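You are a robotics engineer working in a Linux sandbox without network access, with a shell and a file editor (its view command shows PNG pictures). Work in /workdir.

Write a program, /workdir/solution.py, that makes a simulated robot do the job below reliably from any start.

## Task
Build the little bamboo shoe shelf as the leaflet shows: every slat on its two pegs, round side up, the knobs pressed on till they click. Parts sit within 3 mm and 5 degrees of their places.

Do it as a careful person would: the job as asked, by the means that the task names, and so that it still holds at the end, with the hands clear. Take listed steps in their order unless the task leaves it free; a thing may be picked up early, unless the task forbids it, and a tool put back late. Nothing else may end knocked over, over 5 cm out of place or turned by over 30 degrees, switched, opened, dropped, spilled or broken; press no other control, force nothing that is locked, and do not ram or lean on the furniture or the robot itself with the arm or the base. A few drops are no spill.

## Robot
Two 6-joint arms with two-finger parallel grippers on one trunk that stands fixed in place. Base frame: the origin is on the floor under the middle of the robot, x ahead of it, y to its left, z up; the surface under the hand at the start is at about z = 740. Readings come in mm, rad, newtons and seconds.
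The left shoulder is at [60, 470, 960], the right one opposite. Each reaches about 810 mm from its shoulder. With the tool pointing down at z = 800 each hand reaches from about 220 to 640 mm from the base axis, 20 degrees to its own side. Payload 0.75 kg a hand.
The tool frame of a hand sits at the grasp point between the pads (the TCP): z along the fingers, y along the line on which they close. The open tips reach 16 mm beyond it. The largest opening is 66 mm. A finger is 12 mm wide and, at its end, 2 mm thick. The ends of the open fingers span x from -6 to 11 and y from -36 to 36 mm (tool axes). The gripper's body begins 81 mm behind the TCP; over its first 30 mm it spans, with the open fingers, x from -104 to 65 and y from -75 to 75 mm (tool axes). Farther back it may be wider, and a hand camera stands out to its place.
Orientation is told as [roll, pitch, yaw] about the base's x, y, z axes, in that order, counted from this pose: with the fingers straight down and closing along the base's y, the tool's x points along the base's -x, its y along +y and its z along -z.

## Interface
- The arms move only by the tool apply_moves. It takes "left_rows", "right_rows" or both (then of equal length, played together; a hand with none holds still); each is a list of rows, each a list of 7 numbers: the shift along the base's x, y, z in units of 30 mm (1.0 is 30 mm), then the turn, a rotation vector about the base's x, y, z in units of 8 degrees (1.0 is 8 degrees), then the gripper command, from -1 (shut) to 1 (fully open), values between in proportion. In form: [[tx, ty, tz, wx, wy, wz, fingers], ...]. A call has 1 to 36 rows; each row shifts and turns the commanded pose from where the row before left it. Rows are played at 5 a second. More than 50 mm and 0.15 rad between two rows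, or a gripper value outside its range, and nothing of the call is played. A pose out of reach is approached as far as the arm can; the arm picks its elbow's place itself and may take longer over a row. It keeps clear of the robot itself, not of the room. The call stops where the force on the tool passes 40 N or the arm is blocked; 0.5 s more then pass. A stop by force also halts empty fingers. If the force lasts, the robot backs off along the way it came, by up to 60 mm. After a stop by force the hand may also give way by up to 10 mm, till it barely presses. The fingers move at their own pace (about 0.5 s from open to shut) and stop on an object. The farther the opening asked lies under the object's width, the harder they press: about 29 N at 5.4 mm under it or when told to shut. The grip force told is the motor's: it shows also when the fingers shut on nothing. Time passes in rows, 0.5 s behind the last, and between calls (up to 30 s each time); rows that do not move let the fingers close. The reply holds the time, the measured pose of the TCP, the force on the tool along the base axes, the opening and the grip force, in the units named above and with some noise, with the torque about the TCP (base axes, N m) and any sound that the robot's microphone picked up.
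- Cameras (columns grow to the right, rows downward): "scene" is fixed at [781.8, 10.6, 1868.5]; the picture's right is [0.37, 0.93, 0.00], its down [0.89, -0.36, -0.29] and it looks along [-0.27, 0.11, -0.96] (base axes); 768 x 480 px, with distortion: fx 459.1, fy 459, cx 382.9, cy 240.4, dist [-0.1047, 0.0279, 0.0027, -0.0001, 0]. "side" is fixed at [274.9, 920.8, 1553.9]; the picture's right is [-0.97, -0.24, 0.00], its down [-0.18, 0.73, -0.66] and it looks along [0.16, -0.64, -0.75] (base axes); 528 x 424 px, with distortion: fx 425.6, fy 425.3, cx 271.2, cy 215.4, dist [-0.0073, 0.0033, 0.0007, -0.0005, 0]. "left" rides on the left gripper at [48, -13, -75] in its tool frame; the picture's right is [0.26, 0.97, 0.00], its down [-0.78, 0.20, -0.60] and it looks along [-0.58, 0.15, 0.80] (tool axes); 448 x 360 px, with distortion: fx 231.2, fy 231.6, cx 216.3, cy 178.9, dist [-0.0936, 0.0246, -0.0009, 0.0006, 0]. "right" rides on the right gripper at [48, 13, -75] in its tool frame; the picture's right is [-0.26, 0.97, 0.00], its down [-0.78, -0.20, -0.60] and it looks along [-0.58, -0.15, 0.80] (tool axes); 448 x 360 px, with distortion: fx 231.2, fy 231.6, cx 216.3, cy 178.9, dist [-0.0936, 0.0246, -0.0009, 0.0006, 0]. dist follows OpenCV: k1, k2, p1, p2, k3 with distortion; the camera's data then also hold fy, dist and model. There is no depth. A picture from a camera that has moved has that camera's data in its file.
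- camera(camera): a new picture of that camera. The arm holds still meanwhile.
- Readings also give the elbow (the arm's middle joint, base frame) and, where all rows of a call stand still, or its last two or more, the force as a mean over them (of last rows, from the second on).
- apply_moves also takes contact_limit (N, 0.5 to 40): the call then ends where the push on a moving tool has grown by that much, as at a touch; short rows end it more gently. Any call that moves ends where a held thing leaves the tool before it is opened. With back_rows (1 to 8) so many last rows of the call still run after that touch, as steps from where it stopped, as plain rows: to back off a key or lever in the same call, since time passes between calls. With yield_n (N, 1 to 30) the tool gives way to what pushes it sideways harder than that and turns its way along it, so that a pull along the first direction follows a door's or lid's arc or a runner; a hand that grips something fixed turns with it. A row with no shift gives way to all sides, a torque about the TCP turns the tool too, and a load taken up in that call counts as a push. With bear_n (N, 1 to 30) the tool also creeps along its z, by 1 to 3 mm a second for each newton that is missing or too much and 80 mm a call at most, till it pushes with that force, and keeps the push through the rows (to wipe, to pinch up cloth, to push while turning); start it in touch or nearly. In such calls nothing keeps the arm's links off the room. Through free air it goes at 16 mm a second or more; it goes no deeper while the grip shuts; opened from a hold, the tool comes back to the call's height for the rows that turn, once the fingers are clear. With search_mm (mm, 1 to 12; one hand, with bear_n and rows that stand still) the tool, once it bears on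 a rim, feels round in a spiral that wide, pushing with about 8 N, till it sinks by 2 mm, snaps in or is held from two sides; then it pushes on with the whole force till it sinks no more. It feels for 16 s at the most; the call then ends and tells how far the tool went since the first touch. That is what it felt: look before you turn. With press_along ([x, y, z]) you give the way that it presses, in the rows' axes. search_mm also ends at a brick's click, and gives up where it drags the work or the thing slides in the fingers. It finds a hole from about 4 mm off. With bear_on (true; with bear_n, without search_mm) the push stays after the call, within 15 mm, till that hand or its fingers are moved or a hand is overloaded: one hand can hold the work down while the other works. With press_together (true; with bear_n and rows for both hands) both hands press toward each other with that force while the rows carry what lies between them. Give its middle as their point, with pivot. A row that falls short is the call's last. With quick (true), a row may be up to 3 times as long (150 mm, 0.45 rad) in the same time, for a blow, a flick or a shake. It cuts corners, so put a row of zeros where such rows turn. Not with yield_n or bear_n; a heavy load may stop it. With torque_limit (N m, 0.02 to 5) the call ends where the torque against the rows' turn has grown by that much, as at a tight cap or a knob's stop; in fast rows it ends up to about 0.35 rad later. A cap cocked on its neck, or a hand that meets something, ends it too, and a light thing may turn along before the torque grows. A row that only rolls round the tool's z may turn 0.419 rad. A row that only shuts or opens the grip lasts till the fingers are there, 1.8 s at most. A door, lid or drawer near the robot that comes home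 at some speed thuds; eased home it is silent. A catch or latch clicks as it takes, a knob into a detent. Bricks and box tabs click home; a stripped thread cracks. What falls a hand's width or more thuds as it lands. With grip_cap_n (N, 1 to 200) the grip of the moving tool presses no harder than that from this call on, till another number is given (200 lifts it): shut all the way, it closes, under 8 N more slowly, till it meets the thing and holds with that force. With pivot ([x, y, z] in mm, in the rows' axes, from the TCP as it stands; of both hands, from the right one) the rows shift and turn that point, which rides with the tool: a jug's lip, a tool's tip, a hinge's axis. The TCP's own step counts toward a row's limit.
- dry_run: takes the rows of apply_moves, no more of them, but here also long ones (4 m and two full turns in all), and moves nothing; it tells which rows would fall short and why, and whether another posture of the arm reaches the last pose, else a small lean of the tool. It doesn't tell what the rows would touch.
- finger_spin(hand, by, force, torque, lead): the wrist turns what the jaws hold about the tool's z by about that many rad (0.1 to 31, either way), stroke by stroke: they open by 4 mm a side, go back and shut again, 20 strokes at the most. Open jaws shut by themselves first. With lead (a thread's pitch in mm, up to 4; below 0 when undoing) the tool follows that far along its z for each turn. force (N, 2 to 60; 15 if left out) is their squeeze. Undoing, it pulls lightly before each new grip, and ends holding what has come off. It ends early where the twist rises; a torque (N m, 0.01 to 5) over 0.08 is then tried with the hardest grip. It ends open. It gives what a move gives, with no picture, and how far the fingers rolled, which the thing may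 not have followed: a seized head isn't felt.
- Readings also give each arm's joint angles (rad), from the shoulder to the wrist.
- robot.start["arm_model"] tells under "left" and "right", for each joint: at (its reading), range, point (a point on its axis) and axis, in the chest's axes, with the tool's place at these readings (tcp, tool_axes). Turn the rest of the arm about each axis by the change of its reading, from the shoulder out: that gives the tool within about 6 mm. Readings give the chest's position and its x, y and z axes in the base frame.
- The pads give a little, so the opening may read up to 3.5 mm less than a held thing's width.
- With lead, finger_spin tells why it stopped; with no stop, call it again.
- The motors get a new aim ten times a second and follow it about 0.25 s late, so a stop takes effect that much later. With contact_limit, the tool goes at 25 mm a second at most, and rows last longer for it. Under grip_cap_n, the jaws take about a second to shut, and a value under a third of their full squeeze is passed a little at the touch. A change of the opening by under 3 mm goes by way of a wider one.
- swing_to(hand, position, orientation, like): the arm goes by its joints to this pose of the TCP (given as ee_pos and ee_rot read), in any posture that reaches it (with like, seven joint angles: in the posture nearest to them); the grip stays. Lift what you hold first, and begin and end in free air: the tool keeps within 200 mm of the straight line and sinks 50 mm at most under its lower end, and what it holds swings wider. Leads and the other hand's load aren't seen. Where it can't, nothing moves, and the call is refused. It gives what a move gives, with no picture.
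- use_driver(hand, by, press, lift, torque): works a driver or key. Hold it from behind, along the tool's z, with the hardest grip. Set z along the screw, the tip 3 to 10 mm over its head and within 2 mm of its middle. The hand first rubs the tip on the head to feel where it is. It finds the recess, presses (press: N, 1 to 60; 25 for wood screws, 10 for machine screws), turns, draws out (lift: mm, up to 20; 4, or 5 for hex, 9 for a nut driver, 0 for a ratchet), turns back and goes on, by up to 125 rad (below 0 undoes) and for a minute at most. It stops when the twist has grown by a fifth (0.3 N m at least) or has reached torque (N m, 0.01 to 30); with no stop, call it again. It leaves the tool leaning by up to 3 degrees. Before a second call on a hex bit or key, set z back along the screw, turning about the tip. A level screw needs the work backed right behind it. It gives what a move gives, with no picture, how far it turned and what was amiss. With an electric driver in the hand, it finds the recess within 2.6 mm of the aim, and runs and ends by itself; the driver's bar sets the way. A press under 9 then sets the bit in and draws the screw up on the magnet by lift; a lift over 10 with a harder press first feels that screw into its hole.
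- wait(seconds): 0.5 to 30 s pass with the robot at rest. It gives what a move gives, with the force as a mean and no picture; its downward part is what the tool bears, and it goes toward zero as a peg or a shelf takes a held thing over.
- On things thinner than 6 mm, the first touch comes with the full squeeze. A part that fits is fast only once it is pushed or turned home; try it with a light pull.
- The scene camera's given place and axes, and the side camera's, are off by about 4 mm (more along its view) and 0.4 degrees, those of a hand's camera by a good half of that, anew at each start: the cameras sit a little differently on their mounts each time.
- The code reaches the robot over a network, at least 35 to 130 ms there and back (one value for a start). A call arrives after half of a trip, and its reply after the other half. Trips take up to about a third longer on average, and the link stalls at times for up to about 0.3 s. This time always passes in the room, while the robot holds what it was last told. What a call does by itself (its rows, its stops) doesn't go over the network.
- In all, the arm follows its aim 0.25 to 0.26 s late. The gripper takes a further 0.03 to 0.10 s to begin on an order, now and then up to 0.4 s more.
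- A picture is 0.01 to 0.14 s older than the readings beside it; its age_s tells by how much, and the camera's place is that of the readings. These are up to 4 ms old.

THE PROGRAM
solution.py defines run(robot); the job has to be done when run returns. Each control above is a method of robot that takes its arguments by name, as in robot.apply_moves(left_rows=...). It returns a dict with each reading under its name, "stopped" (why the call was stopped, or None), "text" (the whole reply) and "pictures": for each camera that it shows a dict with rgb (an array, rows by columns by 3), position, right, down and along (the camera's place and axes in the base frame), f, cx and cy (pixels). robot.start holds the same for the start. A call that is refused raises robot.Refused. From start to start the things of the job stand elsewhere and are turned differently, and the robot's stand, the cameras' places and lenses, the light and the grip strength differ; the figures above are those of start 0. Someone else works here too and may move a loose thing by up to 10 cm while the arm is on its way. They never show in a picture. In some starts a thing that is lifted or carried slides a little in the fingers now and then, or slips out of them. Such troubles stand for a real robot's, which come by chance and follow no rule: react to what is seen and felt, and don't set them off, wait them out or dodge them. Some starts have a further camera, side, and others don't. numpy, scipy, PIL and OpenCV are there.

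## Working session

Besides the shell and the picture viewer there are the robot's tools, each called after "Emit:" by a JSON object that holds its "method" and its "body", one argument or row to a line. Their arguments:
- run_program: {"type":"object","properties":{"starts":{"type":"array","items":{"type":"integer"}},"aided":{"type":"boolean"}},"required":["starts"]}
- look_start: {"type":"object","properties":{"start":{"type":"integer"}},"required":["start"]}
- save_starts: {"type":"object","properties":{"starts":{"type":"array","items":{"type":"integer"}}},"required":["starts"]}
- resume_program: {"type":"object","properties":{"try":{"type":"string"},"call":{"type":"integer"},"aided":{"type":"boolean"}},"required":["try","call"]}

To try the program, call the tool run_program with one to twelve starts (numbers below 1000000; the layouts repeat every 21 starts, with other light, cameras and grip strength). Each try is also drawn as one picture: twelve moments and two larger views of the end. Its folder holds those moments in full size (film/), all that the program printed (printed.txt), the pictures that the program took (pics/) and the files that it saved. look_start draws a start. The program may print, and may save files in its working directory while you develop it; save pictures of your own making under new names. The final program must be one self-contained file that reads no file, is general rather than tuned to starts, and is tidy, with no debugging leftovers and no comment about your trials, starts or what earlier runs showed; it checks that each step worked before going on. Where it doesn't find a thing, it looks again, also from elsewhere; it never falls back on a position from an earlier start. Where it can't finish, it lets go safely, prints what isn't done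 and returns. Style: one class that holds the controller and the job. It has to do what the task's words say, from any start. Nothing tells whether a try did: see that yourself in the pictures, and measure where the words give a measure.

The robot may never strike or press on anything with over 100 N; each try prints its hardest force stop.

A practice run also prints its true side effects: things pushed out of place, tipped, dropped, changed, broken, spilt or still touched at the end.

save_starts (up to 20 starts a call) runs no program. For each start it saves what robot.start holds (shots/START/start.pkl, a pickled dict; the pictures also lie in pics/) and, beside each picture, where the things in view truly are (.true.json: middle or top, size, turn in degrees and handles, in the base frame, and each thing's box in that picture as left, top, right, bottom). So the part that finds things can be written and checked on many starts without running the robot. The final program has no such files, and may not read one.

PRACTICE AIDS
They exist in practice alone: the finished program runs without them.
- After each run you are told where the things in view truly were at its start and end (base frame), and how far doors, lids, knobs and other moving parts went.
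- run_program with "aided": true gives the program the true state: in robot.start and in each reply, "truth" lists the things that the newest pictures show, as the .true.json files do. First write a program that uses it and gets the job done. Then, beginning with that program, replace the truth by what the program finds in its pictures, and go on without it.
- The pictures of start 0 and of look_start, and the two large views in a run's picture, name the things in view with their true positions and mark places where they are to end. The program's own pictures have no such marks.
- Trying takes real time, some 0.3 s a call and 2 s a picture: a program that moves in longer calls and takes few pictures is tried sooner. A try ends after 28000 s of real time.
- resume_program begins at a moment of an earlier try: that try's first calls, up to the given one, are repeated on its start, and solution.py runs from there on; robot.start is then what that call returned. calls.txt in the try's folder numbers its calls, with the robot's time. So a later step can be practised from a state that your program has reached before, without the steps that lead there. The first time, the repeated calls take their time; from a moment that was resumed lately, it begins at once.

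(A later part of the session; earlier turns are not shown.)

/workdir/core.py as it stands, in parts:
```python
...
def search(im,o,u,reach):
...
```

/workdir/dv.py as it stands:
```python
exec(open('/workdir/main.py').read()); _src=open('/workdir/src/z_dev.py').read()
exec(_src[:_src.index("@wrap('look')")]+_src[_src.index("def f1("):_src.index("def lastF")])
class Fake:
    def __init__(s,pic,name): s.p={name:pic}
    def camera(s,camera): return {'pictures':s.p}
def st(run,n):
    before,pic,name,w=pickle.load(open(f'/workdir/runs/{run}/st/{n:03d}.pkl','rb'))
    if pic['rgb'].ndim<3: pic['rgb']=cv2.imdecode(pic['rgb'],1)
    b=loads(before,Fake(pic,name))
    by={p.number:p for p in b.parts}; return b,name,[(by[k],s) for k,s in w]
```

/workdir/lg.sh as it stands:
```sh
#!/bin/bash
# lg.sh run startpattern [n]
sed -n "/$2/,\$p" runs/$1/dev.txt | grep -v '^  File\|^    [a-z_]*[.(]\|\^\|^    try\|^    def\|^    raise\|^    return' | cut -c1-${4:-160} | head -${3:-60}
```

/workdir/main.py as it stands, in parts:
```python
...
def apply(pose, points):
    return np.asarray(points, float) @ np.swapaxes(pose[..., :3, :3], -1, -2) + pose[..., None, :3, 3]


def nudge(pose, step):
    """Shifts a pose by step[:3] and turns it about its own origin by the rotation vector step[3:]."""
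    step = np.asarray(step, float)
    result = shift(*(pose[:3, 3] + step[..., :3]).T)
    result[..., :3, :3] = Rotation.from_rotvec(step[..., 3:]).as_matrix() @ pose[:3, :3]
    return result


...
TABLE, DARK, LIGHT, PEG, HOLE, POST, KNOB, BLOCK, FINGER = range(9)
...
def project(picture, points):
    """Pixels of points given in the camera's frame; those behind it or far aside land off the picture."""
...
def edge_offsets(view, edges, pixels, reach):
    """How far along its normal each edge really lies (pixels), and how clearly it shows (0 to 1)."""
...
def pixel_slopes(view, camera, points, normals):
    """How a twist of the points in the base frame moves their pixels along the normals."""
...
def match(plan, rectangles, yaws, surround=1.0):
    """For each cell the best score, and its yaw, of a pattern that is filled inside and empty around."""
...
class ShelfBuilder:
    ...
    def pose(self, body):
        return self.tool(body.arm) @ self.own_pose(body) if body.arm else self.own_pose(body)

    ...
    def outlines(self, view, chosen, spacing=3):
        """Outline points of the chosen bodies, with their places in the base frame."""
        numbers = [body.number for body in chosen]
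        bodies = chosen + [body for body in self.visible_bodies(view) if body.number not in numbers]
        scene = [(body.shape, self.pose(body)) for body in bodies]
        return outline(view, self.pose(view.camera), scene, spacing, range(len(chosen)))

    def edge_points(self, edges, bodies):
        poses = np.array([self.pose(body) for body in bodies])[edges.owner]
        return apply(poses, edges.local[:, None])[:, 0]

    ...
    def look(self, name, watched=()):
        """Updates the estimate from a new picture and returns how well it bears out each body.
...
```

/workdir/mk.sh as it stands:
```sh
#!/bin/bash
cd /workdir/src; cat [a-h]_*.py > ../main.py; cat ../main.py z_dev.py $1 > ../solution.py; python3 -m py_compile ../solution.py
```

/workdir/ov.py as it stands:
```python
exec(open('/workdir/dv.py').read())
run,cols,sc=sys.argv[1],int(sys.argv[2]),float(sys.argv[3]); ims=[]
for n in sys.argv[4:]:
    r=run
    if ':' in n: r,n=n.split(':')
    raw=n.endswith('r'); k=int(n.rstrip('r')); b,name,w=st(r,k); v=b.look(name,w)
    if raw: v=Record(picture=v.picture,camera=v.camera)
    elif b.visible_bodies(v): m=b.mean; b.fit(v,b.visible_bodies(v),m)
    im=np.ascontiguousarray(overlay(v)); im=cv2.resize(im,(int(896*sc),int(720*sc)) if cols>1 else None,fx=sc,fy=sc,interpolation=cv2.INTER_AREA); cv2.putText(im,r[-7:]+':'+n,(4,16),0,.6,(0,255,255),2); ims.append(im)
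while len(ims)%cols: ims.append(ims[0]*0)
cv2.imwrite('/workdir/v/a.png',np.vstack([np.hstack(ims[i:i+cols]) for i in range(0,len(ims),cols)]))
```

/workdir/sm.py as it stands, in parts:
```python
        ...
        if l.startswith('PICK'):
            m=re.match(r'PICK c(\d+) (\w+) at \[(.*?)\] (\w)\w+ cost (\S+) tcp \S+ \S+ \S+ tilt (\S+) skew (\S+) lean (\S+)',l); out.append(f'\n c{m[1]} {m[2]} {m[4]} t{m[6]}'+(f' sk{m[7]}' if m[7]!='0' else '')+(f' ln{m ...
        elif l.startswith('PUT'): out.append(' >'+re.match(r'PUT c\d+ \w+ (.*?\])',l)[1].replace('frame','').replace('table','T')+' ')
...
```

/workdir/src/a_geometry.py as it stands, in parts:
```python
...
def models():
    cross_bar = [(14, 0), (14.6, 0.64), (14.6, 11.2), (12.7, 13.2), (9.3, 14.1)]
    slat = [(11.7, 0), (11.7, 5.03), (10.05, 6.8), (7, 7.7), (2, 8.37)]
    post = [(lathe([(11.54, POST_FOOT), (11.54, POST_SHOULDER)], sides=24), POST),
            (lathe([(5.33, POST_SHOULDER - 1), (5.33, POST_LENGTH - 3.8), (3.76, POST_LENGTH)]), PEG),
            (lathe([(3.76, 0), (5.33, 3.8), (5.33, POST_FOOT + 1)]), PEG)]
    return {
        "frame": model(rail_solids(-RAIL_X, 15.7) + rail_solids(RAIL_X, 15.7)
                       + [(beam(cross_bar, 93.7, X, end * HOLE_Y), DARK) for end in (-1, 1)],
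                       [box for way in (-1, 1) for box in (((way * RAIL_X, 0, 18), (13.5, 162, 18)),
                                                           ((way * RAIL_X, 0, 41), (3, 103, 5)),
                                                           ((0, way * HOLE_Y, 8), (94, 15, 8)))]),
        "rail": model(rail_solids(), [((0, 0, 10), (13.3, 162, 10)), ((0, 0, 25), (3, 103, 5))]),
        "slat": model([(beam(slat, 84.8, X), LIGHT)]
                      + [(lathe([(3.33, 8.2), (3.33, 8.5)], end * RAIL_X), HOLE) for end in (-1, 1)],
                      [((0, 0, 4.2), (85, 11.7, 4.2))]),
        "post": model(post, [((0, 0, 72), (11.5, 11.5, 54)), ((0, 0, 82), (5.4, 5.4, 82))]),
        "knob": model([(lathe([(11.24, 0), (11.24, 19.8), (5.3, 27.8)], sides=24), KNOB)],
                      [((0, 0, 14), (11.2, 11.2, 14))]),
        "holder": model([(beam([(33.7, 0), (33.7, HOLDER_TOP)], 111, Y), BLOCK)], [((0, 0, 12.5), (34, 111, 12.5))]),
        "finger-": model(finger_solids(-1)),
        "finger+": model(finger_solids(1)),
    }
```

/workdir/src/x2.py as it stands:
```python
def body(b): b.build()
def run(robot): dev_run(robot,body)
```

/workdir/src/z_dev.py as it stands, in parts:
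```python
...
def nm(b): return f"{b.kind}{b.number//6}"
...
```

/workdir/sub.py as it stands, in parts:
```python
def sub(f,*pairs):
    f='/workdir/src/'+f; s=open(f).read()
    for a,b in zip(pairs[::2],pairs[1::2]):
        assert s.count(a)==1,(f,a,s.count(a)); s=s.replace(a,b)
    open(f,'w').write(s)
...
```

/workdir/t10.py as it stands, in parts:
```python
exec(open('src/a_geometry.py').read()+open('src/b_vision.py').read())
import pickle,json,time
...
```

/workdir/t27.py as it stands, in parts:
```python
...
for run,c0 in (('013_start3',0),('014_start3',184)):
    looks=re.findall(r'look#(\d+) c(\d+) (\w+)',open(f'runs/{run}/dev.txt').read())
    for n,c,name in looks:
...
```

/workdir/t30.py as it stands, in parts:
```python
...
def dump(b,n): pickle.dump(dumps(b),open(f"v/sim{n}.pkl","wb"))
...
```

View /workdir/v/a.png

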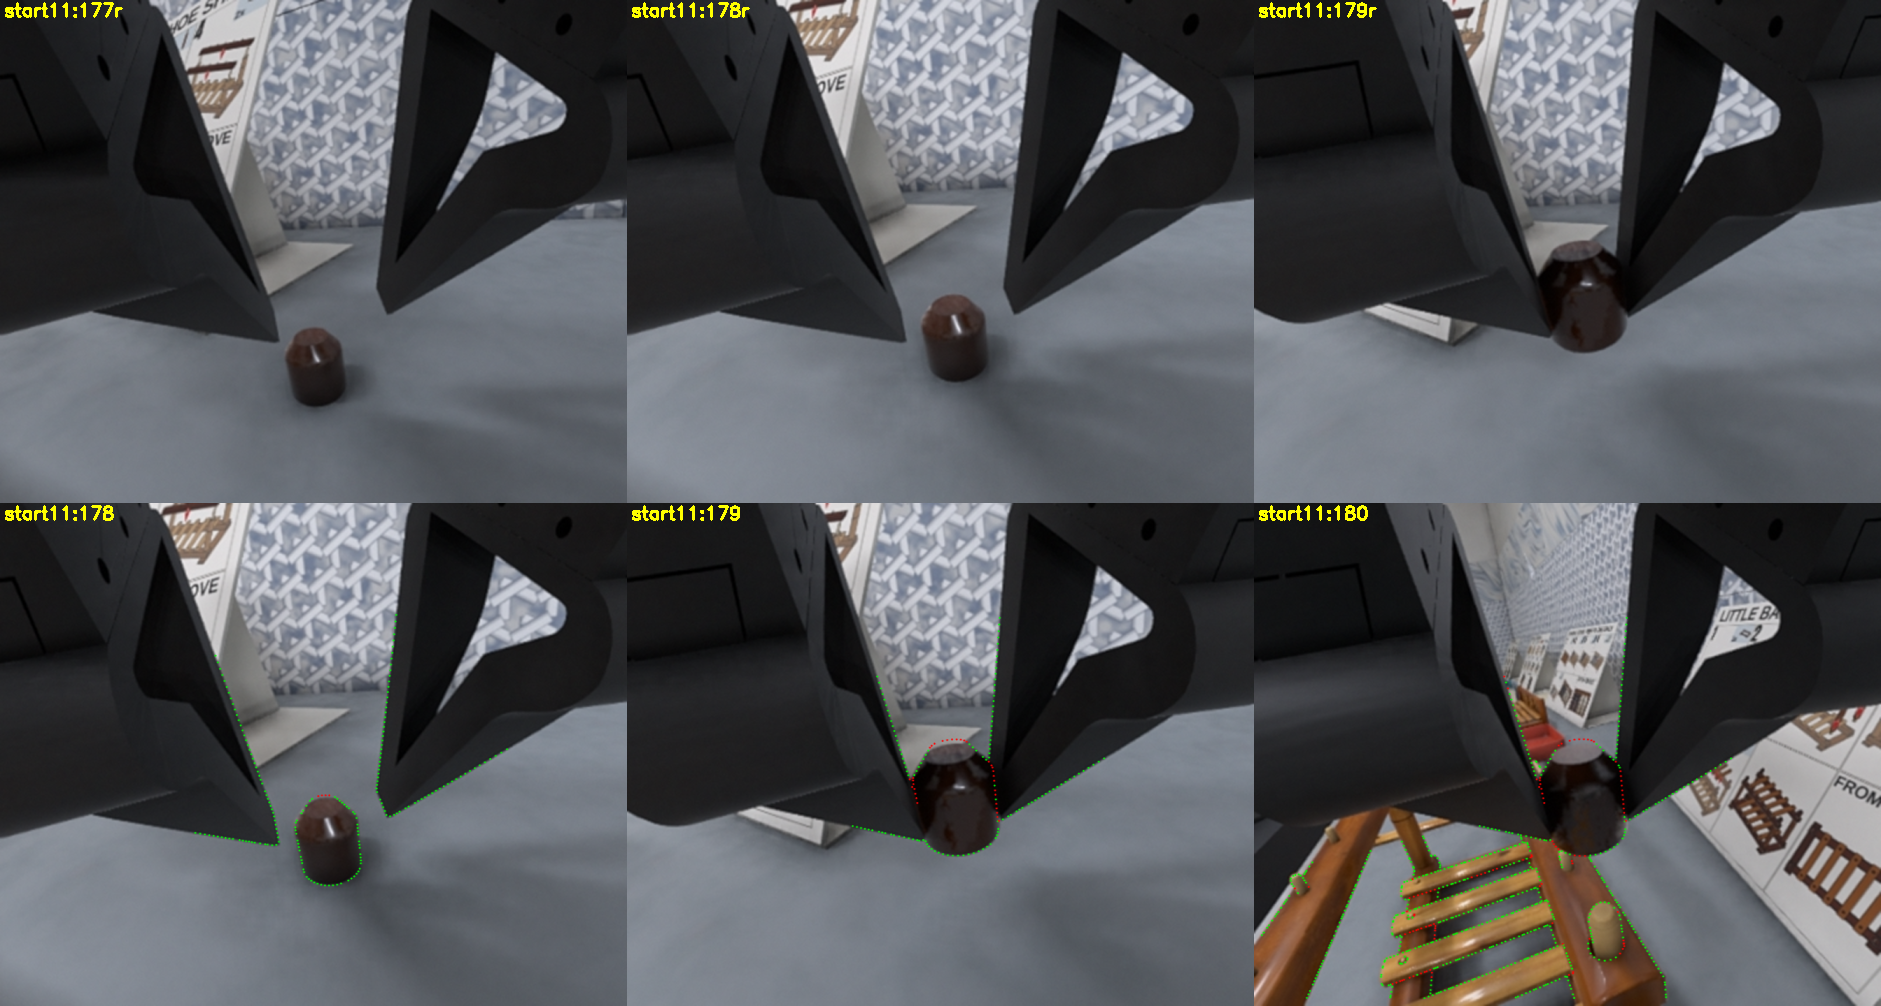

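```bash
cd /workdir && for s in 11 14 16 17 18 20 13 15 12 19 3 8; do echo "== $s"; grep -h "^PICK.*\(knob\|rail\)\|sight moved.*seat\|^PUT.*rail" runs/015_start$s/dev.txt | awk '/PICK.*rail/{p=1} p' | cut -c1-120 | head -12; done
```

```text
== 11
PICK c268 rail29 at [574 66 740] left cost 9.8 tcp [0 43 17] tilt -36 skew 0 lean 0 t1359
PUT c278 rail29 table[431 98 -1] cost 7.2
   sight moved [0.0 -0.0 -0.0][0.0 0.0 0.0] seat [0.4 -0.5 0.1][0.2 -0.0 0.0]
   sight moved [-0.0 -0.0 0.0][0.0 0.0 0.0] seat [0.4 -0.5 0.1][0.2 -0.0 0.0]
   sight moved [-0.3 -0.4 0.3][0.4 -0.1 0.0] seat [-0.2 -0.3 0.3][0.4 -0.1 -0.0]
   sight moved [-0.1 0.0 -0.0][-0.0 0.0 -0.0] seat [0.1 -0.3 0.4][0.3 -0.1 -0.1]
   sight moved [-0.0 -0.1 0.0][-0.0 -0.0 0.0] seat [0.1 -0.3 0.4][0.3 -0.1 -0.1]
   sight moved [-0.1 0.6 0.1][0.0 -0.4 -0.0] seat [-0.0 0.6 0.1][0.0 -0.4 -0.0]
   sight moved [-0.1 0.1 0.0][-0.1 0.1 0.0] seat [0.4 0.6 0.6][0.4 -0.4 0.1]
   sight moved [-0.0 -0.1 0.0][-0.0 0.0 0.0] seat [0.4 0.6 0.6][0.4 -0.4 0.1]
   sight moved [-0.2 -0.1 0.3][-0.1 -0.1 0.0] seat [-0.2 -0.2 0.2][-0.1 -0.1 0.0]
   sight moved [-0.1 -0.1 0.1][-0.0 0.0 0.0] seat [-0.3 1.0 1.0][0.4 -0.1 -0.1]
== 14
PICK c141 rail30 at [589 69 740] left cost 8.7 tcp [0 43 17] tilt -36 skew 0 lean 0 t619
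PUT c154 rail30 table[374 430 -25] cost 5.4
   sight moved [-0.2 0.1 0.1][0.0 0.0 -0.0] seat [-0.1 -1.5 0.0][-0.0 0.1 -0.0]
   sight moved [-0.1 0.0 0.1][0.0 0.0 0.0] seat [-0.2 -1.9 0.1][0.0 0.1 0.0]
   sight moved [0.0 0.3 0.5][-0.0 -0.1 0.1] seat [0.1 0.2 0.3][-0.0 -0.0 0.0]
   sight moved [0.0 -0.1 0.0][-0.0 -0.0 0.1] seat [0.1 -2.2 0.1][-0.0 -0.0 0.0]
   sight moved [-0.0 -0.1 0.1][-0.0 0.0 0.0] seat [-0.0 -2.3 0.1][-0.0 -0.0 0.0]
   sight moved [0.3 -0.1 0.3][0.2 -0.1 -0.0] seat [0.4 0.2 0.3][0.2 -0.1 0.0]
   sight moved [-0.3 -0.1 0.1][0.0 0.0 0.1] seat [-0.3 -2.4 0.3][-0.2 0.2 0.0]
   sight moved [-0.1 0.0 -0.0][0.0 -0.0 0.0] seat [-0.3 -2.5 0.3][-0.2 0.1 0.1]
   sight moved [-0.1 -0.3 0.2][-0.1 -0.0 0.0] seat [-0.1 -0.4 0.2][-0.1 -0.0 -0.0]
   sight moved [-0.0 -0.1 0.1][0.0 -0.0 0.0] seat [-0.3 -2.8 0.4][-0.2 -0.0 -0.1]
== 16
PICK c279 rail29 at [618 121 740] left cost 7.7 tcp [-0 -3 22] tilt 24 skew 0 lean 12 t1109
PUT c289 rail29 frame[68 0 143] cost 0.0
   sight moved [-0.8 -1.0 0.6][-0.2 -0.3 -0.1] seat [0.2 -1.3 0.5][-0.2 -0.3 -0.1]
PICK c304 rail30 at [284 136 740] left cost 0.0 tcp [0 4 20] tilt 0 skew 0 lean 0 t1204
PUT c313 rail30 frame[-68 0 143] cost 0.0
   sight moved [-1.1 0.4 0.3][0.4 -0.5 -0.1] seat [-1.0 0.4 0.3][0.4 -0.5 -0.3]
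PICK c335 knob41 at [633 -234 740] right cost 0.7 tcp [8 0 19] tilt -24 skew 0 lean 0 t1345
   sight moved [-3.4 -0.0 -6.7][-0.5 4.9 0.5] seat [-4.5 1.0 -6.7][-0.5 4.9 0.5]
PICK c368 knob41 at [363 -13 900] right cost 2.3 tcp [6 0 21] tilt -12 skew 0 lean 0 t1480
   sight moved [1.2 -0.1 9.3][0.0 1.8 1.3] seat [0.5 0.5 9.3][0.0 1.8 1.3]
PICK c401 knob41 at [368 -14 913] right cost 3.4 tcp [6 0 21] tilt -12 skew 0 lean 0 t1625
PICK c509 knob43 at [546 -303 740] right cost 0.2 tcp [6 0 21] tilt -12 skew 0 lean 0 t2603
== 17
PICK c157 rail30 at [597 102 740] left cost 9.8 tcp [-0 -36 22] tilt 33 skew 0 lean 0 t619
PUT c168 rail30 table[433 84 1] cost 6.3
   sight moved [-0.3 0.0 0.1][0.0 0.1 -0.0] seat [0.7 -2.2 0.2][0.3 -0.2 -0.0]
   sight moved [-0.2 -0.0 0.1][0.0 0.0 0.0] seat [0.6 -2.3 0.3][0.3 -0.2 0.0]
   sight moved [0.4 -0.0 0.4][0.2 0.1 0.1] seat [0.2 -0.2 0.3][0.2 0.1 -0.0]
   sight moved [-0.3 0.0 0.0][-0.0 -0.0 0.1] seat [0.9 -2.2 0.4][0.4 -0.4 0.1]
   sight moved [-0.1 -0.1 -0.0][-0.1 0.0 0.1] seat [0.8 -2.3 0.3][0.3 -0.4 0.1]
   sight moved [0.3 0.6 0.1][0.2 -0.4 -0.0] seat [0.3 0.7 0.1][0.2 -0.4 0.0]
   sight moved [-0.3 -0.0 0.1][0.0 -0.0 0.1] seat [0.4 -2.6 0.6][-0.0 -0.2 0.0]
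   sight moved [0.0 -0.1 0.0][-0.0 -0.0 0.0] seat [0.4 -2.7 0.6][-0.0 -0.2 0.1]
   sight moved [0.4 0.3 0.3][0.0 0.3 -0.0] seat [0.4 0.2 0.2][0.0 0.3 0.0]
   sight moved [-0.0 -0.2 0.1][0.0 0.0 0.0] seat [0.4 -2.7 0.5][-0.1 -0.3 0.1]
== 18
PICK c183 rail29 at [583 133 740] left cost 7.2 tcp [0 40 19] tilt -24 skew 0 lean 0 t877
PUT c197 rail29 table[349 475 -40] cost 5.0
PICK c204 knob43 at [622 68 740] left cost 8.6 tcp [-6 0 26] tilt 44 skew 0 lean 0 t975
   sight moved [-0.1 -0.0 0.0][0.0 0.0 -0.0] seat [0.3 -1.2 0.1][0.2 -0.2 0.1]
   sight moved [-0.1 0.0 0.1][0.0 0.0 0.0] seat [0.2 -1.2 0.2][0.2 -0.2 0.1]
   sight moved [0.1 -0.3 0.4][0.2 0.1 -0.0] seat [0.3 -0.3 0.3][0.2 0.1 0.0]
   sight moved [-0.1 -0.3 0.1][-0.0 0.1 0.1] seat [0.5 -1.4 0.3][0.2 -0.4 0.1]
   sight moved [-0.2 -0.1 0.1][-0.0 0.1 0.0] seat [0.4 -1.5 0.3][0.2 -0.3 0.1]
   sight moved [-0.5 -0.5 0.2][0.0 -0.1 0.1] seat [-0.3 -0.2 0.1][0.0 -0.1 0.0]
   sight moved [-0.1 -0.1 0.0][-0.0 0.1 0.1] seat [-0.0 -1.4 0.6][0.3 -0.2 0.1]
   sight moved [-0.0 -0.0 -0.0][-0.0 0.0 0.0] seat [-0.1 -1.4 0.6][0.2 -0.2 0.1]
   sight moved [-0.4 0.7 0.3][-0.0 0.1 0.0] seat [-0.2 0.5 0.3][-0.0 0.1 0.0]
== 20
PICK c182 rail30 at [574 -31 740] right cost 11.4 tcp [-0 -68 21] tilt 40 skew 0 lean 0 t767
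PUT c194 rail30 table[529 -455 5] cost 5.8
   sight moved [-0.2 0.0 0.1][0.0 -0.0 -0.0] seat [0.4 -1.9 0.1][0.2 -0.3 0.0]
   sight moved [-0.2 -0.0 0.1][-0.0 0.0 -0.0] seat [0.4 -2.1 0.2][0.2 -0.3 -0.0]
   sight moved [-0.6 0.1 0.2][-0.1 0.2 -0.0] seat [-0.5 0.2 0.1][-0.1 0.2 -0.0]
   sight moved [-0.2 -0.1 0.0][0.0 -0.0 0.1] seat [0.3 -1.9 0.3][0.2 -0.3 0.0]
   sight moved [-0.1 0.0 0.0][-0.0 0.0 -0.0] seat [0.3 -1.9 0.3][0.1 -0.3 0.0]
   sight moved [-0.0 -0.3 0.2][0.2 -0.1 -0.0] seat [-0.1 -0.3 0.2][0.2 -0.1 -0.0]
   sight moved [-0.1 -0.1 0.1][-0.0 -0.0 0.1] seat [0.4 -2.0 0.4][0.1 -0.2 -0.0]
   sight moved [-0.2 -0.0 0.0][-0.0 0.0 0.1] seat [0.3 -2.1 0.5][0.0 -0.2 -0.0]
   sight moved [0.7 0.2 0.2][-0.1 0.2 -0.0] seat [0.6 0.3 0.2][-0.1 0.2 -0.0]
   sight moved [-0.2 -0.1 0.1][0.0 -0.0 0.1] seat [0.2 -2.3 0.5][-0.0 -0.2 0.1]
== 13
PICK c341 rail30 at [339 147 740] left cost 1.6 tcp [0 25 19] tilt -24 skew 0 lean 0 t1538
PICK c356 rail30 at [350 140 740] left cost 3.0 tcp [0 10 19] tilt -24 skew 0 lean 0 t1601
PUT c366 rail30 frame[68 0 143] cost 0.8
   sight moved [-0.5 0.5 0.2][0.2 -0.3 -0.5] seat [-0.6 0.5 0.2][0.2 -0.3 -0.3]
== 15
PICK c298 rail30 at [347 -62 740] right cost 4.1 tcp [0 7 21] tilt 40 skew 0 lean 0 t1258
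PICK c308 rail30 at [347 -62 740] right cost 7.0 tcp [0 7 21] tilt 40 skew 0 lean 0 t1320
PUT c318 rail30 frame[68 0 143] cost 1.3
PUT c324 rail30 table[327 25 10] cost 5.2
PUT c331 rail30 frame[68 0 143] cost 2.6
PICK c342 rail30 at [351 -55 740] right cost 11.0 tcp [0 15 21] tilt 12 skew 0 lean 0 t1540
PUT c352 rail30 frame[-68 0 143] cost 6.0
   sight moved [1.1 0.9 0.5][0.4 -0.1 0.4] seat [0.8 1.2 0.5][0.4 -0.1 0.1]
PICK c370 rail29 at [640 -138 740] right cost 8.8 tcp [0 63 17] tilt -36 skew 0 lean 12 t1676
PUT c378 rail29 frame[68 0 143] cost 0.1
   sight moved [-0.4 -0.9 0.1][-0.2 -0.1 -0.1] seat [-0.3 -0.2 0.0][-0.2 -0.1 -0.0]
PICK c407 knob41 at [300 -165 740] right cost 0.0 tcp [4 0 22] tilt 0 skew 0 lean 0 t1855
== 12
== 19
PICK c149 rail29 at [585 22 740] left cost 15.2 tcp [-0 -56 22] tilt 33 skew 0 lean 6 t629
PUT c161 rail29 table[452 38 -1] cost 6.3
PICK c170 knob41 at [631 -92 740] right cost 7.7 tcp [11 0 21] tilt -42 skew 0 lean 0 t760
   sight moved [-0.1 0.0 0.1][0.0 -0.0 -0.0] seat [-0.3 -2.2 0.2][-0.1 -0.3 0.0]
   sight moved [-0.0 -0.0 0.1][-0.0 0.0 -0.0] seat [-0.4 -2.5 0.3][-0.1 -0.3 -0.0]
   sight moved [0.0 -0.2 0.4][0.0 0.0 -0.0] seat [0.1 -0.1 0.3][0.0 0.0 0.0]
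   sight moved [-0.3 -0.1 0.1][-0.0 0.0 0.1] seat [-0.6 -2.5 0.5][0.0 -0.3 0.0]
   sight moved [-0.3 -0.1 0.1][-0.0 0.0 0.0] seat [-0.7 -2.6 0.5][0.0 -0.2 0.0]
   sight moved [0.0 -0.4 0.3][0.1 -0.0 -0.1] seat [0.1 -0.3 0.3][0.1 -0.0 -0.0]
   sight moved [-0.4 -0.1 0.1][-0.0 0.0 0.0] seat [-0.4 -2.6 0.3][-0.1 -0.3 0.0]
   sight moved [-0.2 -0.1 0.0][-0.0 0.0 0.0] seat [-0.4 -2.7 0.4][-0.2 -0.2 0.0]
   sight moved [-0.0 -0.7 0.3][-0.1 0.1 0.0] seat [-0.0 -0.8 0.3][-0.1 0.1 0.0]
== 3
PICK c294 rail29 at [283 35 740] left cost 3.0 tcp [-0 -23 21] tilt 40 skew 0 lean 0 t1138
PUT c304 rail29 frame[68 0 143] cost 0.4
PUT c317 rail29 frame[68 0 143] cost 0.3
PUT c326 rail29 table[280 -5 -10] cost 5.2
PICK c334 rail29 at [280 -6 740] left cost 7.1 tcp [0 58 17] tilt -36 skew 0 lean 0 t1396
PICK c341 rail29 at [300 -60 740] left cost 9.1 tcp [0 55 19] tilt -24 skew 0 lean 0 t1441
PUT c352 rail29 frame[68 0 143] cost 4.6
PICK c361 rail29 at [302 -74 740] left cost 8.4 tcp [0 58 17] tilt -36 skew 0 lean 0 t1555
PUT c371 rail29 table[270 -50 -5] cost 5.3
PICK c378 rail29 at [273 -50 740] left cost 10.6 tcp [-0 -36 22] tilt 33 skew 0 lean 0 t1629
PUT c391 rail29 table[280 -5 -10] cost 5.2
PUT c398 rail29 frame[68 0 143] cost 1.1
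== 8
PICK c153 rail30 at [575 98 740] left cost 9.5 tcp [-0 -36 22] tilt 33 skew 0 lean 0 t643
PUT c162 rail30 table[423 83 2] cost 6.3
PUT c168 rail30 table[423 83 2] cost 6.3
PUT c175 rail30 table[423 83 2] cost 6.3
PUT c182 rail30 table[423 83 2] cost 6.3
   sight moved [-0.2 0.0 0.1][0.1 0.0 -0.1] seat [-0.2 -1.3 0.0][0.2 0.1 -0.1]
   sight moved [-0.1 -0.0 0.1][0.0 0.0 0.0] seat [-0.4 -1.3 0.1][0.3 0.1 -0.1]
   sight moved [0.2 0.5 0.5][-0.0 0.2 -0.0] seat [0.4 0.3 0.4][-0.0 0.2 -0.0]
   sight moved [-0.1 -0.1 0.0][0.0 -0.0 0.0] seat [-0.3 -1.4 0.2][0.1 0.1 -0.1]
   sight moved [-0.1 -0.0 0.0][0.0 -0.0 0.0] seat [-0.3 -1.5 0.3][0.1 0.1 -0.1]
   sight moved [-0.4 -0.1 0.3][0.0 -0.1 -0.0] seat [-0.5 -0.1 0.2][0.0 -0.2 0.0]
   sight moved [-0.6 0.0 0.0][0.0 -0.0 0.0] seat [-0.1 -1.2 0.3][-0.1 -0.0 -0.1]
```

```bash
cd /workdir && cat > t38.py <<'E'
exec(open('/workdir/dv.py').read())
import re,glob
from scipy.optimize import least_squares
# collect knob looks: (run, look no, knob number, held?)
looks=[]
for d in sorted(glob.glob('runs/015_*')):
    r=d[5:]; cur=None
    for l in open(d+'/dev.txt'):
        if l.startswith('PICK'):
            m=re.match(r'PICK c(\d+) (\w+) at \[(.*?)\] (\w)\w+ cost (\S+) tcp \S+ \S+ \S+ tilt (\S+)',l); cur=(m[2],int(m[6]),0) if 'knob' in l and m[3].endswith('740') else None
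        elif l.startswith('TROUBLE'): cur=None
        elif cur and 'look#' in l:
            if cur[2]<3: looks.append((r,int(re.search(r'look#(\d+)',l)[1]),cur[0],cur[1],cur[2]))
            cur=(cur[0],cur[1],cur[2]+1)
print(len(looks),[ (l[0][9:],l[1],l[3],l[4]) for l in looks])
data=[]
for r,n,name,tilt,k in looks:
    if k==0: continue
    b,cam,w=st(r,n); v=b.look(cam,w); part=[p for p in b.parts if nm(p)==name][0]
    if part.lost: continue
    e=b.outlines(v,[part],1); camp=b.pose(v.camera)
    pts=b.edge_points(e,[part]); px,_=pixel_slopes(v,camp,pts,e.normal)
    off,cl=edge_offsets(v,e,px,np.full(len(px),5.0))
    ok=(cl>0.3)&(e.behind==TABLE)
    data.append((v.picture,inv(camp)@b.pose(part),px[ok]+off[ok,None]*e.normal[ok],e.normal[ok],k,tilt))
pickle.dump(data,open('v/knob.pkl','wb'))
E
OMP_NUM_THREADS=1 python3 t38.py
```

```text
57 [('11', 164, -24, 0), ('11', 165, -24, 1), ('11', 166, -24, 2), ('11', 177, 32, 0), ('11', 178, 32, 1), ('11', 179, 32, 2), ('11', 188, -24, 0), ('11', 189, -24, 1), ('11', 190, -24, 2), ('14', 137, 32, 0), ('14', 138, 32, 1), ('14', 139, 32, 2), ('14', 148, 0, 0), ('14', 149, 0, 1), ('14', 150, 0, 2), ('15', 133, 0, 0), ('15', 134, 0, 1), ('15', 135, 0, 2), ('16', 117, -24, 0), ('16', 118, -24, 1), ('16', 119, -24, 2), ('16', 169, -12, 0), ('16', 170, -12, 1), ('16', 171, -12, 2), ('16', 178, -12, 0), ('16', 179, -12, 1), ('16', 180, -12, 2), ('17', 130, 0, 0), ('17', 131, 0, 1), ('17', 132, 0, 2), ('17', 145, -12, 0), ('17', 146, -12, 1), ('17', 147, -12, 2), ('17', 154, -36, 0), ('17', 155, -36, 1), ('17', 156, -36, 2), ('18', 69, 44, 0), ('18', 70, 44, 1), ('18', 71, 44, 2), ('18', 159, -12, 0), ('18', 160, -12, 1), ('18', 161, -12, 2), ('18', 168, -12, 0), ('18', 169, -12, 1), ('18', 170, -12, 2), ('19', 59, -42, 0), ('19',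 60, -42, 1), ('19', 61, -42, 2), ('20', 119, -12, 0), ('20', 120, -12, 1), ('20', 121, -12, 2), ('20', 131, 0, 0), ('20', 132, 0, 1), ('20', 133, 0, 2), ('20', 145, -12, 0), ('20', 146, -12, 1), ('20', 147, -12, 2)]
```

```bash
cd /workdir && cat > t39.py <<'E'
exec(open('/workdir/dv.py').read())
from scipy.optimize import least_squares
data=pickle.load(open('v/knob.pkl','rb'))
ang=np.linspace(0,2*np.pi,64,endpoint=False)
def pts(p):
    R,h1,r2,h2=p
    return np.vstack([np.c_[r*np.cos(ang),r*np.sin(ang),0*ang+h] for r,h in((R,0),(R,h1),(r2,h2))])
def res1(p,d,x):
    pic,rel,px,nrm,k,tilt=d
    u=project(pic,apply(rel@nudge(np.eye(4),[*x[:3],x[3]/100,x[4]/100,0]),pts(p)))
    eq=ConvexHull(u).equations
    return (px@eq[:,:2].T+eq[:,2]).max(1)
use=[d for d in data if len(d[2])>25]
def f(v):
    p=v[:4]; out=[]
    for i,d in enumerate(use):
        x=v[4+5*i:9+5*i]; out+= [res1(p,d,x), x[:3]/([.5,.5,.2] if d[4]==1 else [1.5,1.5,1.5])*.5, x[3:]/(0.5 if d[4]==1 else 2)*.5]
    return np.concatenate(out)
v0=np.r_[11.24,19.8,5.3,27.8,np.zeros(5*len(use))]
import scipy.sparse as sp
n=[len(d[2])+5 for d in use]; S=sp.lil_matrix((sum(n),len(v0))); S[:,:4]=1; o=0
for i,k in enumerate(n): S[o:o+k,4+5*i:9+5*i]=1; o+=k
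r=least_squares(f,v0,loss='soft_l1',f_scale=.4,jac_sparsity=S,max_nfev=30)
print(r.x[:4],np.median(abs(f(v0))),np.median(abs(r.fun)))
for i,d in enumerate(use): print(d[4],d[5],len(d[2]),r.x[4+5*i:9+5*i], np.median(abs(res1(r.x[:4],d,r.x[4+5*i:9+5*i]))).round(2))
E
OMP_NUM_THREADS=1 python3 t39.py; ./lg.sh 015_start16 'PICK.*rail29' 75 150
```

```text
[11.43 19.52  7.04 25.47] 0.383154067420314 0.17927533305955023
1 -24 59 [-0.35  0.18  0.25  2.45 -0.21] 0.14
2 -24 38 [ 0.    0.36 -0.61  1.8  -0.35] 0.18
1 32 79 [ 0.5   0.28 -0.11  0.25 -0.04] 0.13
2 32 49 [ 0.47  0.16  0.42  1.26 -4.7 ] 0.16
1 -24 57 [ 0.03  0.31  0.07 -0.32 -1.55] 0.12
2 -24 38 [ 0.19  0.27 -1.04  0.87 -0.46] 0.09
1 32 79 [ 0.87  0.24 -0.4   0.07 -0.2 ] 0.15
2 32 53 [ 0.81  0.14  0.11  0.97 -4.46] 0.14
1 0 70 [-0.07 -0.21 -0.05 -0.13  0.07] 0.23
2 0 47 [ 0.79  0.07 -2.38 -0.28 -1.73] 0.32
1 0 66 [ 0.52  0.23 -0.16  0.52 -0.1 ] 0.29
2 0 50 [ 0.43  0.46 -1.08 -0.24  1.01] 0.29
1 -24 55 [-0.05  0.09  0.21  1.7  -0.02] 0.15
2 -24 38 [-0.18  0.16 -0.62  0.72  0.47] 0.09
1 -12 63 [-0.08  0.75  1.13  7.36 -1.97] 0.19
2 -12 47 [ 0.15  1.11 -0.81  3.29  1.01] 0.12
1 -12 64 [-0.02  0.81  1.32  8.5   0.05] 0.16
2 -12 43 [-0.72  1.54  0.33 12.22  3.38] 0.25
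1 0 63 [0.14 0.21 0.14 0.26 0.06] 0.46
2 0 47 [-0.48  0.29 -0.66  2.59 -0.61] 0.17
1 -12 61 [-1.34 -0.03  0.22 -2.32  7.7 ] 0.2
2 -12 37 [-2.62 -1.25 -1.75 -5.17 12.39] 0.15
1 -36 63 [-0.13  3.11  0.25 20.05  0.43] 0.23
2 -36 43 [ 0.37  1.01 -0.59  5.68 -1.93] 0.11
1 44 76 [ 0.66 -0.86 -0.22 -0.11 -0.03] 0.24
2 44 55 [ 1.02 -1.25 -0.4  -1.77 -1.88] 0.3
1 -12 61 [-1.25  0.16 -0.02  0.26  8.84] 0.11
2 -12 41 [-1.44 -0.47 -0.74 -3.36  4.42] 0.15
1 -12 63 [ 1.35 -0.27  0.   -1.76 -8.36] 0.1
2 -12 44 [  1.44  -0.24   0.25  -3.43 -10.43] 0.28
1 -42 63 [-0.03  0.2   0.07  0.02  0.21] 0.39
2 -42 42 [ 1.44  0.49 -0.51  2.75 -8.69] 0.22
1 -12 60 [-0.71  0.27 -0.11  2.67  4.63] 0.14
2 -12 44 [-1.34  0.01 -1.25  0.87  6.62] 0.14
1 0 65 [ 0.34 -0.06 -0.8  -0.38 -0.09] 0.25
2 0 33 [ 0.86  0.61 -1.5   4.69 -0.02] 0.38
1 -12 61 [-0.85 -0.01  0.02  0.27  5.7 ] 0.11
2 -12 37 [-0.42  0.11 -1.72  0.21  0.31] 0.17
PICK c279 rail29 at [618 121 740] left cost 7.7 tcp [-0 -3 22] tilt 24 skew 0 lean 12 t1109
   travel left c279-280 q[-0.45 0.93 0.97 -0.35 0.91 1.42] left [4.8 -1.9 16.4][0.2 -3.9 1.1]
  look#99 c281 left agree 0.88 n9 rail29:0.86/0.58/228 0.4s
   sight moved [-0.0 0.0 -0.0][0.0 0.0 -0.0]
    to c282 [10.1 -12.1 -6.4][0.2 -3.8 1.0] left [1.9 1.6 -0.5][-0.1 -0.2 -0.1] F[-17 9 3]
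  look#100 c283 left agree 0.92 n7 rail29:0.85/0.44/230 1.1s
   sight moved [-0.0 0.0 -0.0][0.0 0.0 0.0]
    ease c283-284 [2.7 0.2 -3.8]>[-0.4 -1.2 0.2][0.2 0.6 -0.1]
    to c285 [4.5 -11.7 -23.0][0.2 0.6 -0.1] left [2.0 -1.5 0.9][-0.3 -0.5 -0.1] F[-20 10 3]
    to c286 [2.0 -1.5 0.9][-0.3 -0.5 -0.1] left [-1.1 0.8 -0.2][-0.1 0.3 0.2] F[-17 9 4]
   opening 0 c287 -> 28.5 33.4
    to c288 [0.0 0.0 59.8][0.0 0.0 0.0] left [-0.3 0.3 8.3][-0.6 -0.9 0.1] F[-2 2 -7]
  look#101 c289 left agree 0.96 n7 rail29:0.74/0.28/213 1.1s
   load moved [0.0 -0.2 0.7][4.4 -0.0 -1.6] open 27.4
PUT c289 rail29 frame[68 0 143] cost 0.0
   travel left c289-290 q[-0.54 0.57 1.07 -0.34 1.25 1.26] left [-1.1 1.6 -6.8][0.1 0.2 -0.1]
  look#102 c291 left agree 0.87 n10 frame23:0.87/0.72/67 rail29:0.70/0.40/193 1.3s
   load moved [0.0 -0.1 -0.2][-0.1 0.1 0.1] open 27.4
    to c292 [-1.6 0.0 -22.2][-0.1 0.2 -0.1] left [-0.8 -0.0 0.2][0.2 0.6 0.3] F[5 -3 4]
  look#103 c293 left agree 0.92 n10 frame23:0.92/0.87/76 rail29:0.72/0.41/196 1.2s
   load moved [-0.0 -0.0 -0.1][-0.0 -0.1 0.0] open 27.4
    ease c293-295 [-0.8 -0.3 -7.8]>[-0.8 -2.3 -2.5][0.3 -0.4 -0.6][0.1 -0.0 -0.1]
  look#104 c296 left agree 0.90 n8 frame23:0.87/0.79/76 rail29:0.72/0.42/198 1.2s
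   load moved [0.0 -0.0 -0.0][-0.0 0.0 0.0] open 27.4
    to c297 [0.2 -0.4 -9.7][0.1 0.0 -0.1] left [0.7 -0.1 0.2][0.0 -0.1 0.1] F[4 -2 4]
    to c298 [0.7 -0.1 -11.1][0.0 -0.1 0.1] left [0.1 -0.4 0.5][-0.2 0.1 0.2] F[1 0 3]
    to c299 [0.1 -0.4 -10.8][-0.2 0.1 0.2] left [0.3 0.7 -0.4][-0.0 -0.2 0.1] F[4 -1 3]
    to c300 [0.3 0.7 -11.7][-0.0 -0.2 0.1] left [-0.4 3.1 -5.0][0.9 0.3 -0.0] F[10 -4 13]
  look#105 c301 left agree 0.88 n11 frame23:0.80/0.63/93 rail29:0.73/0.47/184 1.2s
   load moved [-0.2 -0.1 0.1][-0.2 0.4 0.0] open 27.1
   SEAT off [-0.9 -4.3 4.3 -2.4 -4.2 1.7] F[10 -4 13]
   opening 38 c302 -> 37.7 0.1
    to c303 [-3.1 23.4 49.7][0.0 0.0 0.0] left [-3.5 -0.6 -2.1][-0.3 -0.4 -0.5] F[-1 0 -6]
  look#106 c304 left agree 0.89 n12 rail29:0.82/0.81/187 0.5s
   sight moved [-0.8 -1.0 0.6][-0.2 -0.3 -0.1] seat [0.2 -1.3 0.5][-0.2 -0.3 -0.1]
PICK c304 rail30 at [284 136 740] left cost 0.0 tcp [0 4 20] tilt 0 skew 0 lean 0 t1204
   travel left c304-305 q[-0.98 0.40 1.88 0.02 0.86 -2.55] left [0.8 -2.6 -11.6][-2.2 -3.2 1.3]
  look#107 c306 left agree 0.88 n9 rail30:0.96/0.76/224 slat35:0.54/0.52/65 0.4s
   sight moved [-0.0 -0.0 -0.1][-0.0 -0.0 0.0]
    to c307 [-0.2 -2.4 -37.9][-2.3 -3.4 1.6] left [1.0 -2.8 3.5][-0.3 -0.2 0.0] F[2 -2 4]
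  look#108 c308 left agree 0.94 n8 rail30:0.92/0.62/263 0.4s
   sight moved [-0.0 0.0 -0.0][-0.0 -0.0 0.0]
    ease c308-309 [0.8 -2.7 -1.0]>[0.8 0.5 0.8][0.1 0.0 -0.1]
    to c310 [0.8 0.5 -25.2][0.1 0.0 -0.1] left [0.9 -0.9 0.1][-0.4 -0.3 -0.0] F[-1 1 4]
   opening 0 c311 -> 27.4 33.3
    to c312 [0.0 0.0 59.8][0.0 0.0 0.0] left [-2.3 1.1 -2.0][0.2 0.2 0.3] F[-2 2 -8]
  look#109 c313 left agree 0.83 n9 rail30:0.89/0.51/267 2.1s
   load moved [-0.1 -0.1 -0.1][1.8 -0.0 0.1] open 27.4
PUT c313 rail30 frame[-68 0 143] cost 0.0
   travel left c313-314 q[-0.81 0.38 1.35 0.00 1.44 -2.24] left [-0.0 3.0 6.3][-0.4 -0.7 -0.2]
  look#110 c315 left agree 0.93 n12 frame23:1.00/1.00/71 rail30:0.76/0.41/246 0.9s
   load moved [0.0 -0.0 0.1][0.2 -0.1 0.1] open 27.4
    to c316 [0.3 3.5 -8.2][-0.6 -0.4 -0.0] left [-0.4 1.0 -3.0][0.5 0.6 -0.2] F[11 -12 0]
  look#111 c317 left agree 0.92 n12 frame23:1.00/1.00/49 rail30:0.80/0.40/262 1.2s
   load moved [0.0 -0.0 0.1][0.1 -0.0 0.0] open 27.4
    ease c317-321 [-0.4 1.2 -10.9]>[1.1 -1.3 0.0][0.3 0.5 0.3][-0.8 -0.7 0.9][-1.0 0.1 -0.8][0.1 0.1 -0.3]
  look#112 c322 left agree 0.93 n12 frame23:1.00/1.00/66 rail30:0.81/0.41/248 1.0s
   load moved [-0.0 -0.0 0.1][0.1 -0.0 0.0] open 27.4
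    ease c322-323 [-1.1 -0.1 -0.6]>[0.5 -0.2 -0.3][-0.1 -0.1 -0.0]
  look#113 c324 left agree 0.92 n11 frame23:1.00/1.00/69 rail30:0.76/0.37/247 finger-12:0.55/0.54/51 1.2s
   load moved [0.0 0.0 0.0][0.1 -0.0 -0.0] open 27.4
    to c325 [0.5 -0.2 -9.3][-0.1 -0.0 0.0] left [0.7 -0.1 -0.4][-0.0 -0.1 0.1] F[3 -1 4]
    to c326 [0.7 -0.1 -11.7][-0.0 -0.1 0.1] left [0.6 -0.0 0.9][-0.0 -0.1 0.1] F[4 -1 4]
    to c327 [0.6 -0.0 -10.4][-0.0 -0.1 0.1] left [1.0 -0.4 -1.2][-0.0 -0.1 0.0] F[3 -1 4]
    to c328 [1.0 -0.4 -12.5][-0.0 -0.1 0.0] left [0.2 0.4 -2.7][0.5 0.6 0.3] F[-1 2 6]
  look#114 c329 left agree 0.94 n11 frame23:1.00/1.00/72 rail30:0.81/0.45/236 1.2s
   load moved [0.2 0.1 -0.1][0.2 -0.7 0.0] open 27.4
   SEAT off [-1.3 -0.5 1.6 0.1 -0.6 2.7] F[-1 2 6]
   opening 38 c330 -> 37.0 0.0
    to c331 [2.0 -0.0 55.0][0.0 0.0 0.0] left [-3.9 1.2 -1.6][-0.2 0.4 -0.4] F[0 1 -6]
  look#115 c332 left agree 0.91 n13 rail30:0.87/0.62/213 0.6s
   sight moved [-1.1 0.4 0.3][0.4 -0.5 -0.1] seat [-1.0 0.4 0.3][0.4 -0.5 -0.3]
   travel left c332-334 q[1.35 -0.30 1.75 0.00 1.69 0.00] left [-2.0 0.4 -12.0][2.8 1.4 0.3]
  look#116 c335 scene agree 0.96 n18  0.5s
SURVEY 335 []
```

```bash
cd /workdir && cat > e.py <<'E'
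from sub import *
sub('a_geometry.py','[(11.24, 0), (11.24, 19.8), (5.3, 27.8)]','[(11.4, 0), (11.4, 19.5), (7, 25.5)]','[((0, 0, 14), (11.2, 11.2, 14))]','[((0, 0, 13), (11.4, 11.4, 13))]')
E
cat sub.py; python3 e.py; ./mk.sh x2.py; OMP_NUM_THREADS=1 python3 ov.py 015_start16 2 1.0 111 114 115 123 && echo ok
```

```text
def sub(f,*pairs):
    f='/workdir/src/'+f; s=open(f).read()
    for a,b in zip(pairs[::2],pairs[1::2]):
        assert s.count(a)==1,(f,a,s.count(a)); s=s.replace(a,b)
    open(f,'w').write(s)
def cut(f,a,b,new):
    f='/workdir/src/'+f; s=open(f).read(); assert s.count(a)==1,(f,a,s.count(a)); i=s.index(a); j=s.index(b,i+1) if b else len(s)
    open(f,'w').write(s[:i]+new+s[j:])
ok
```

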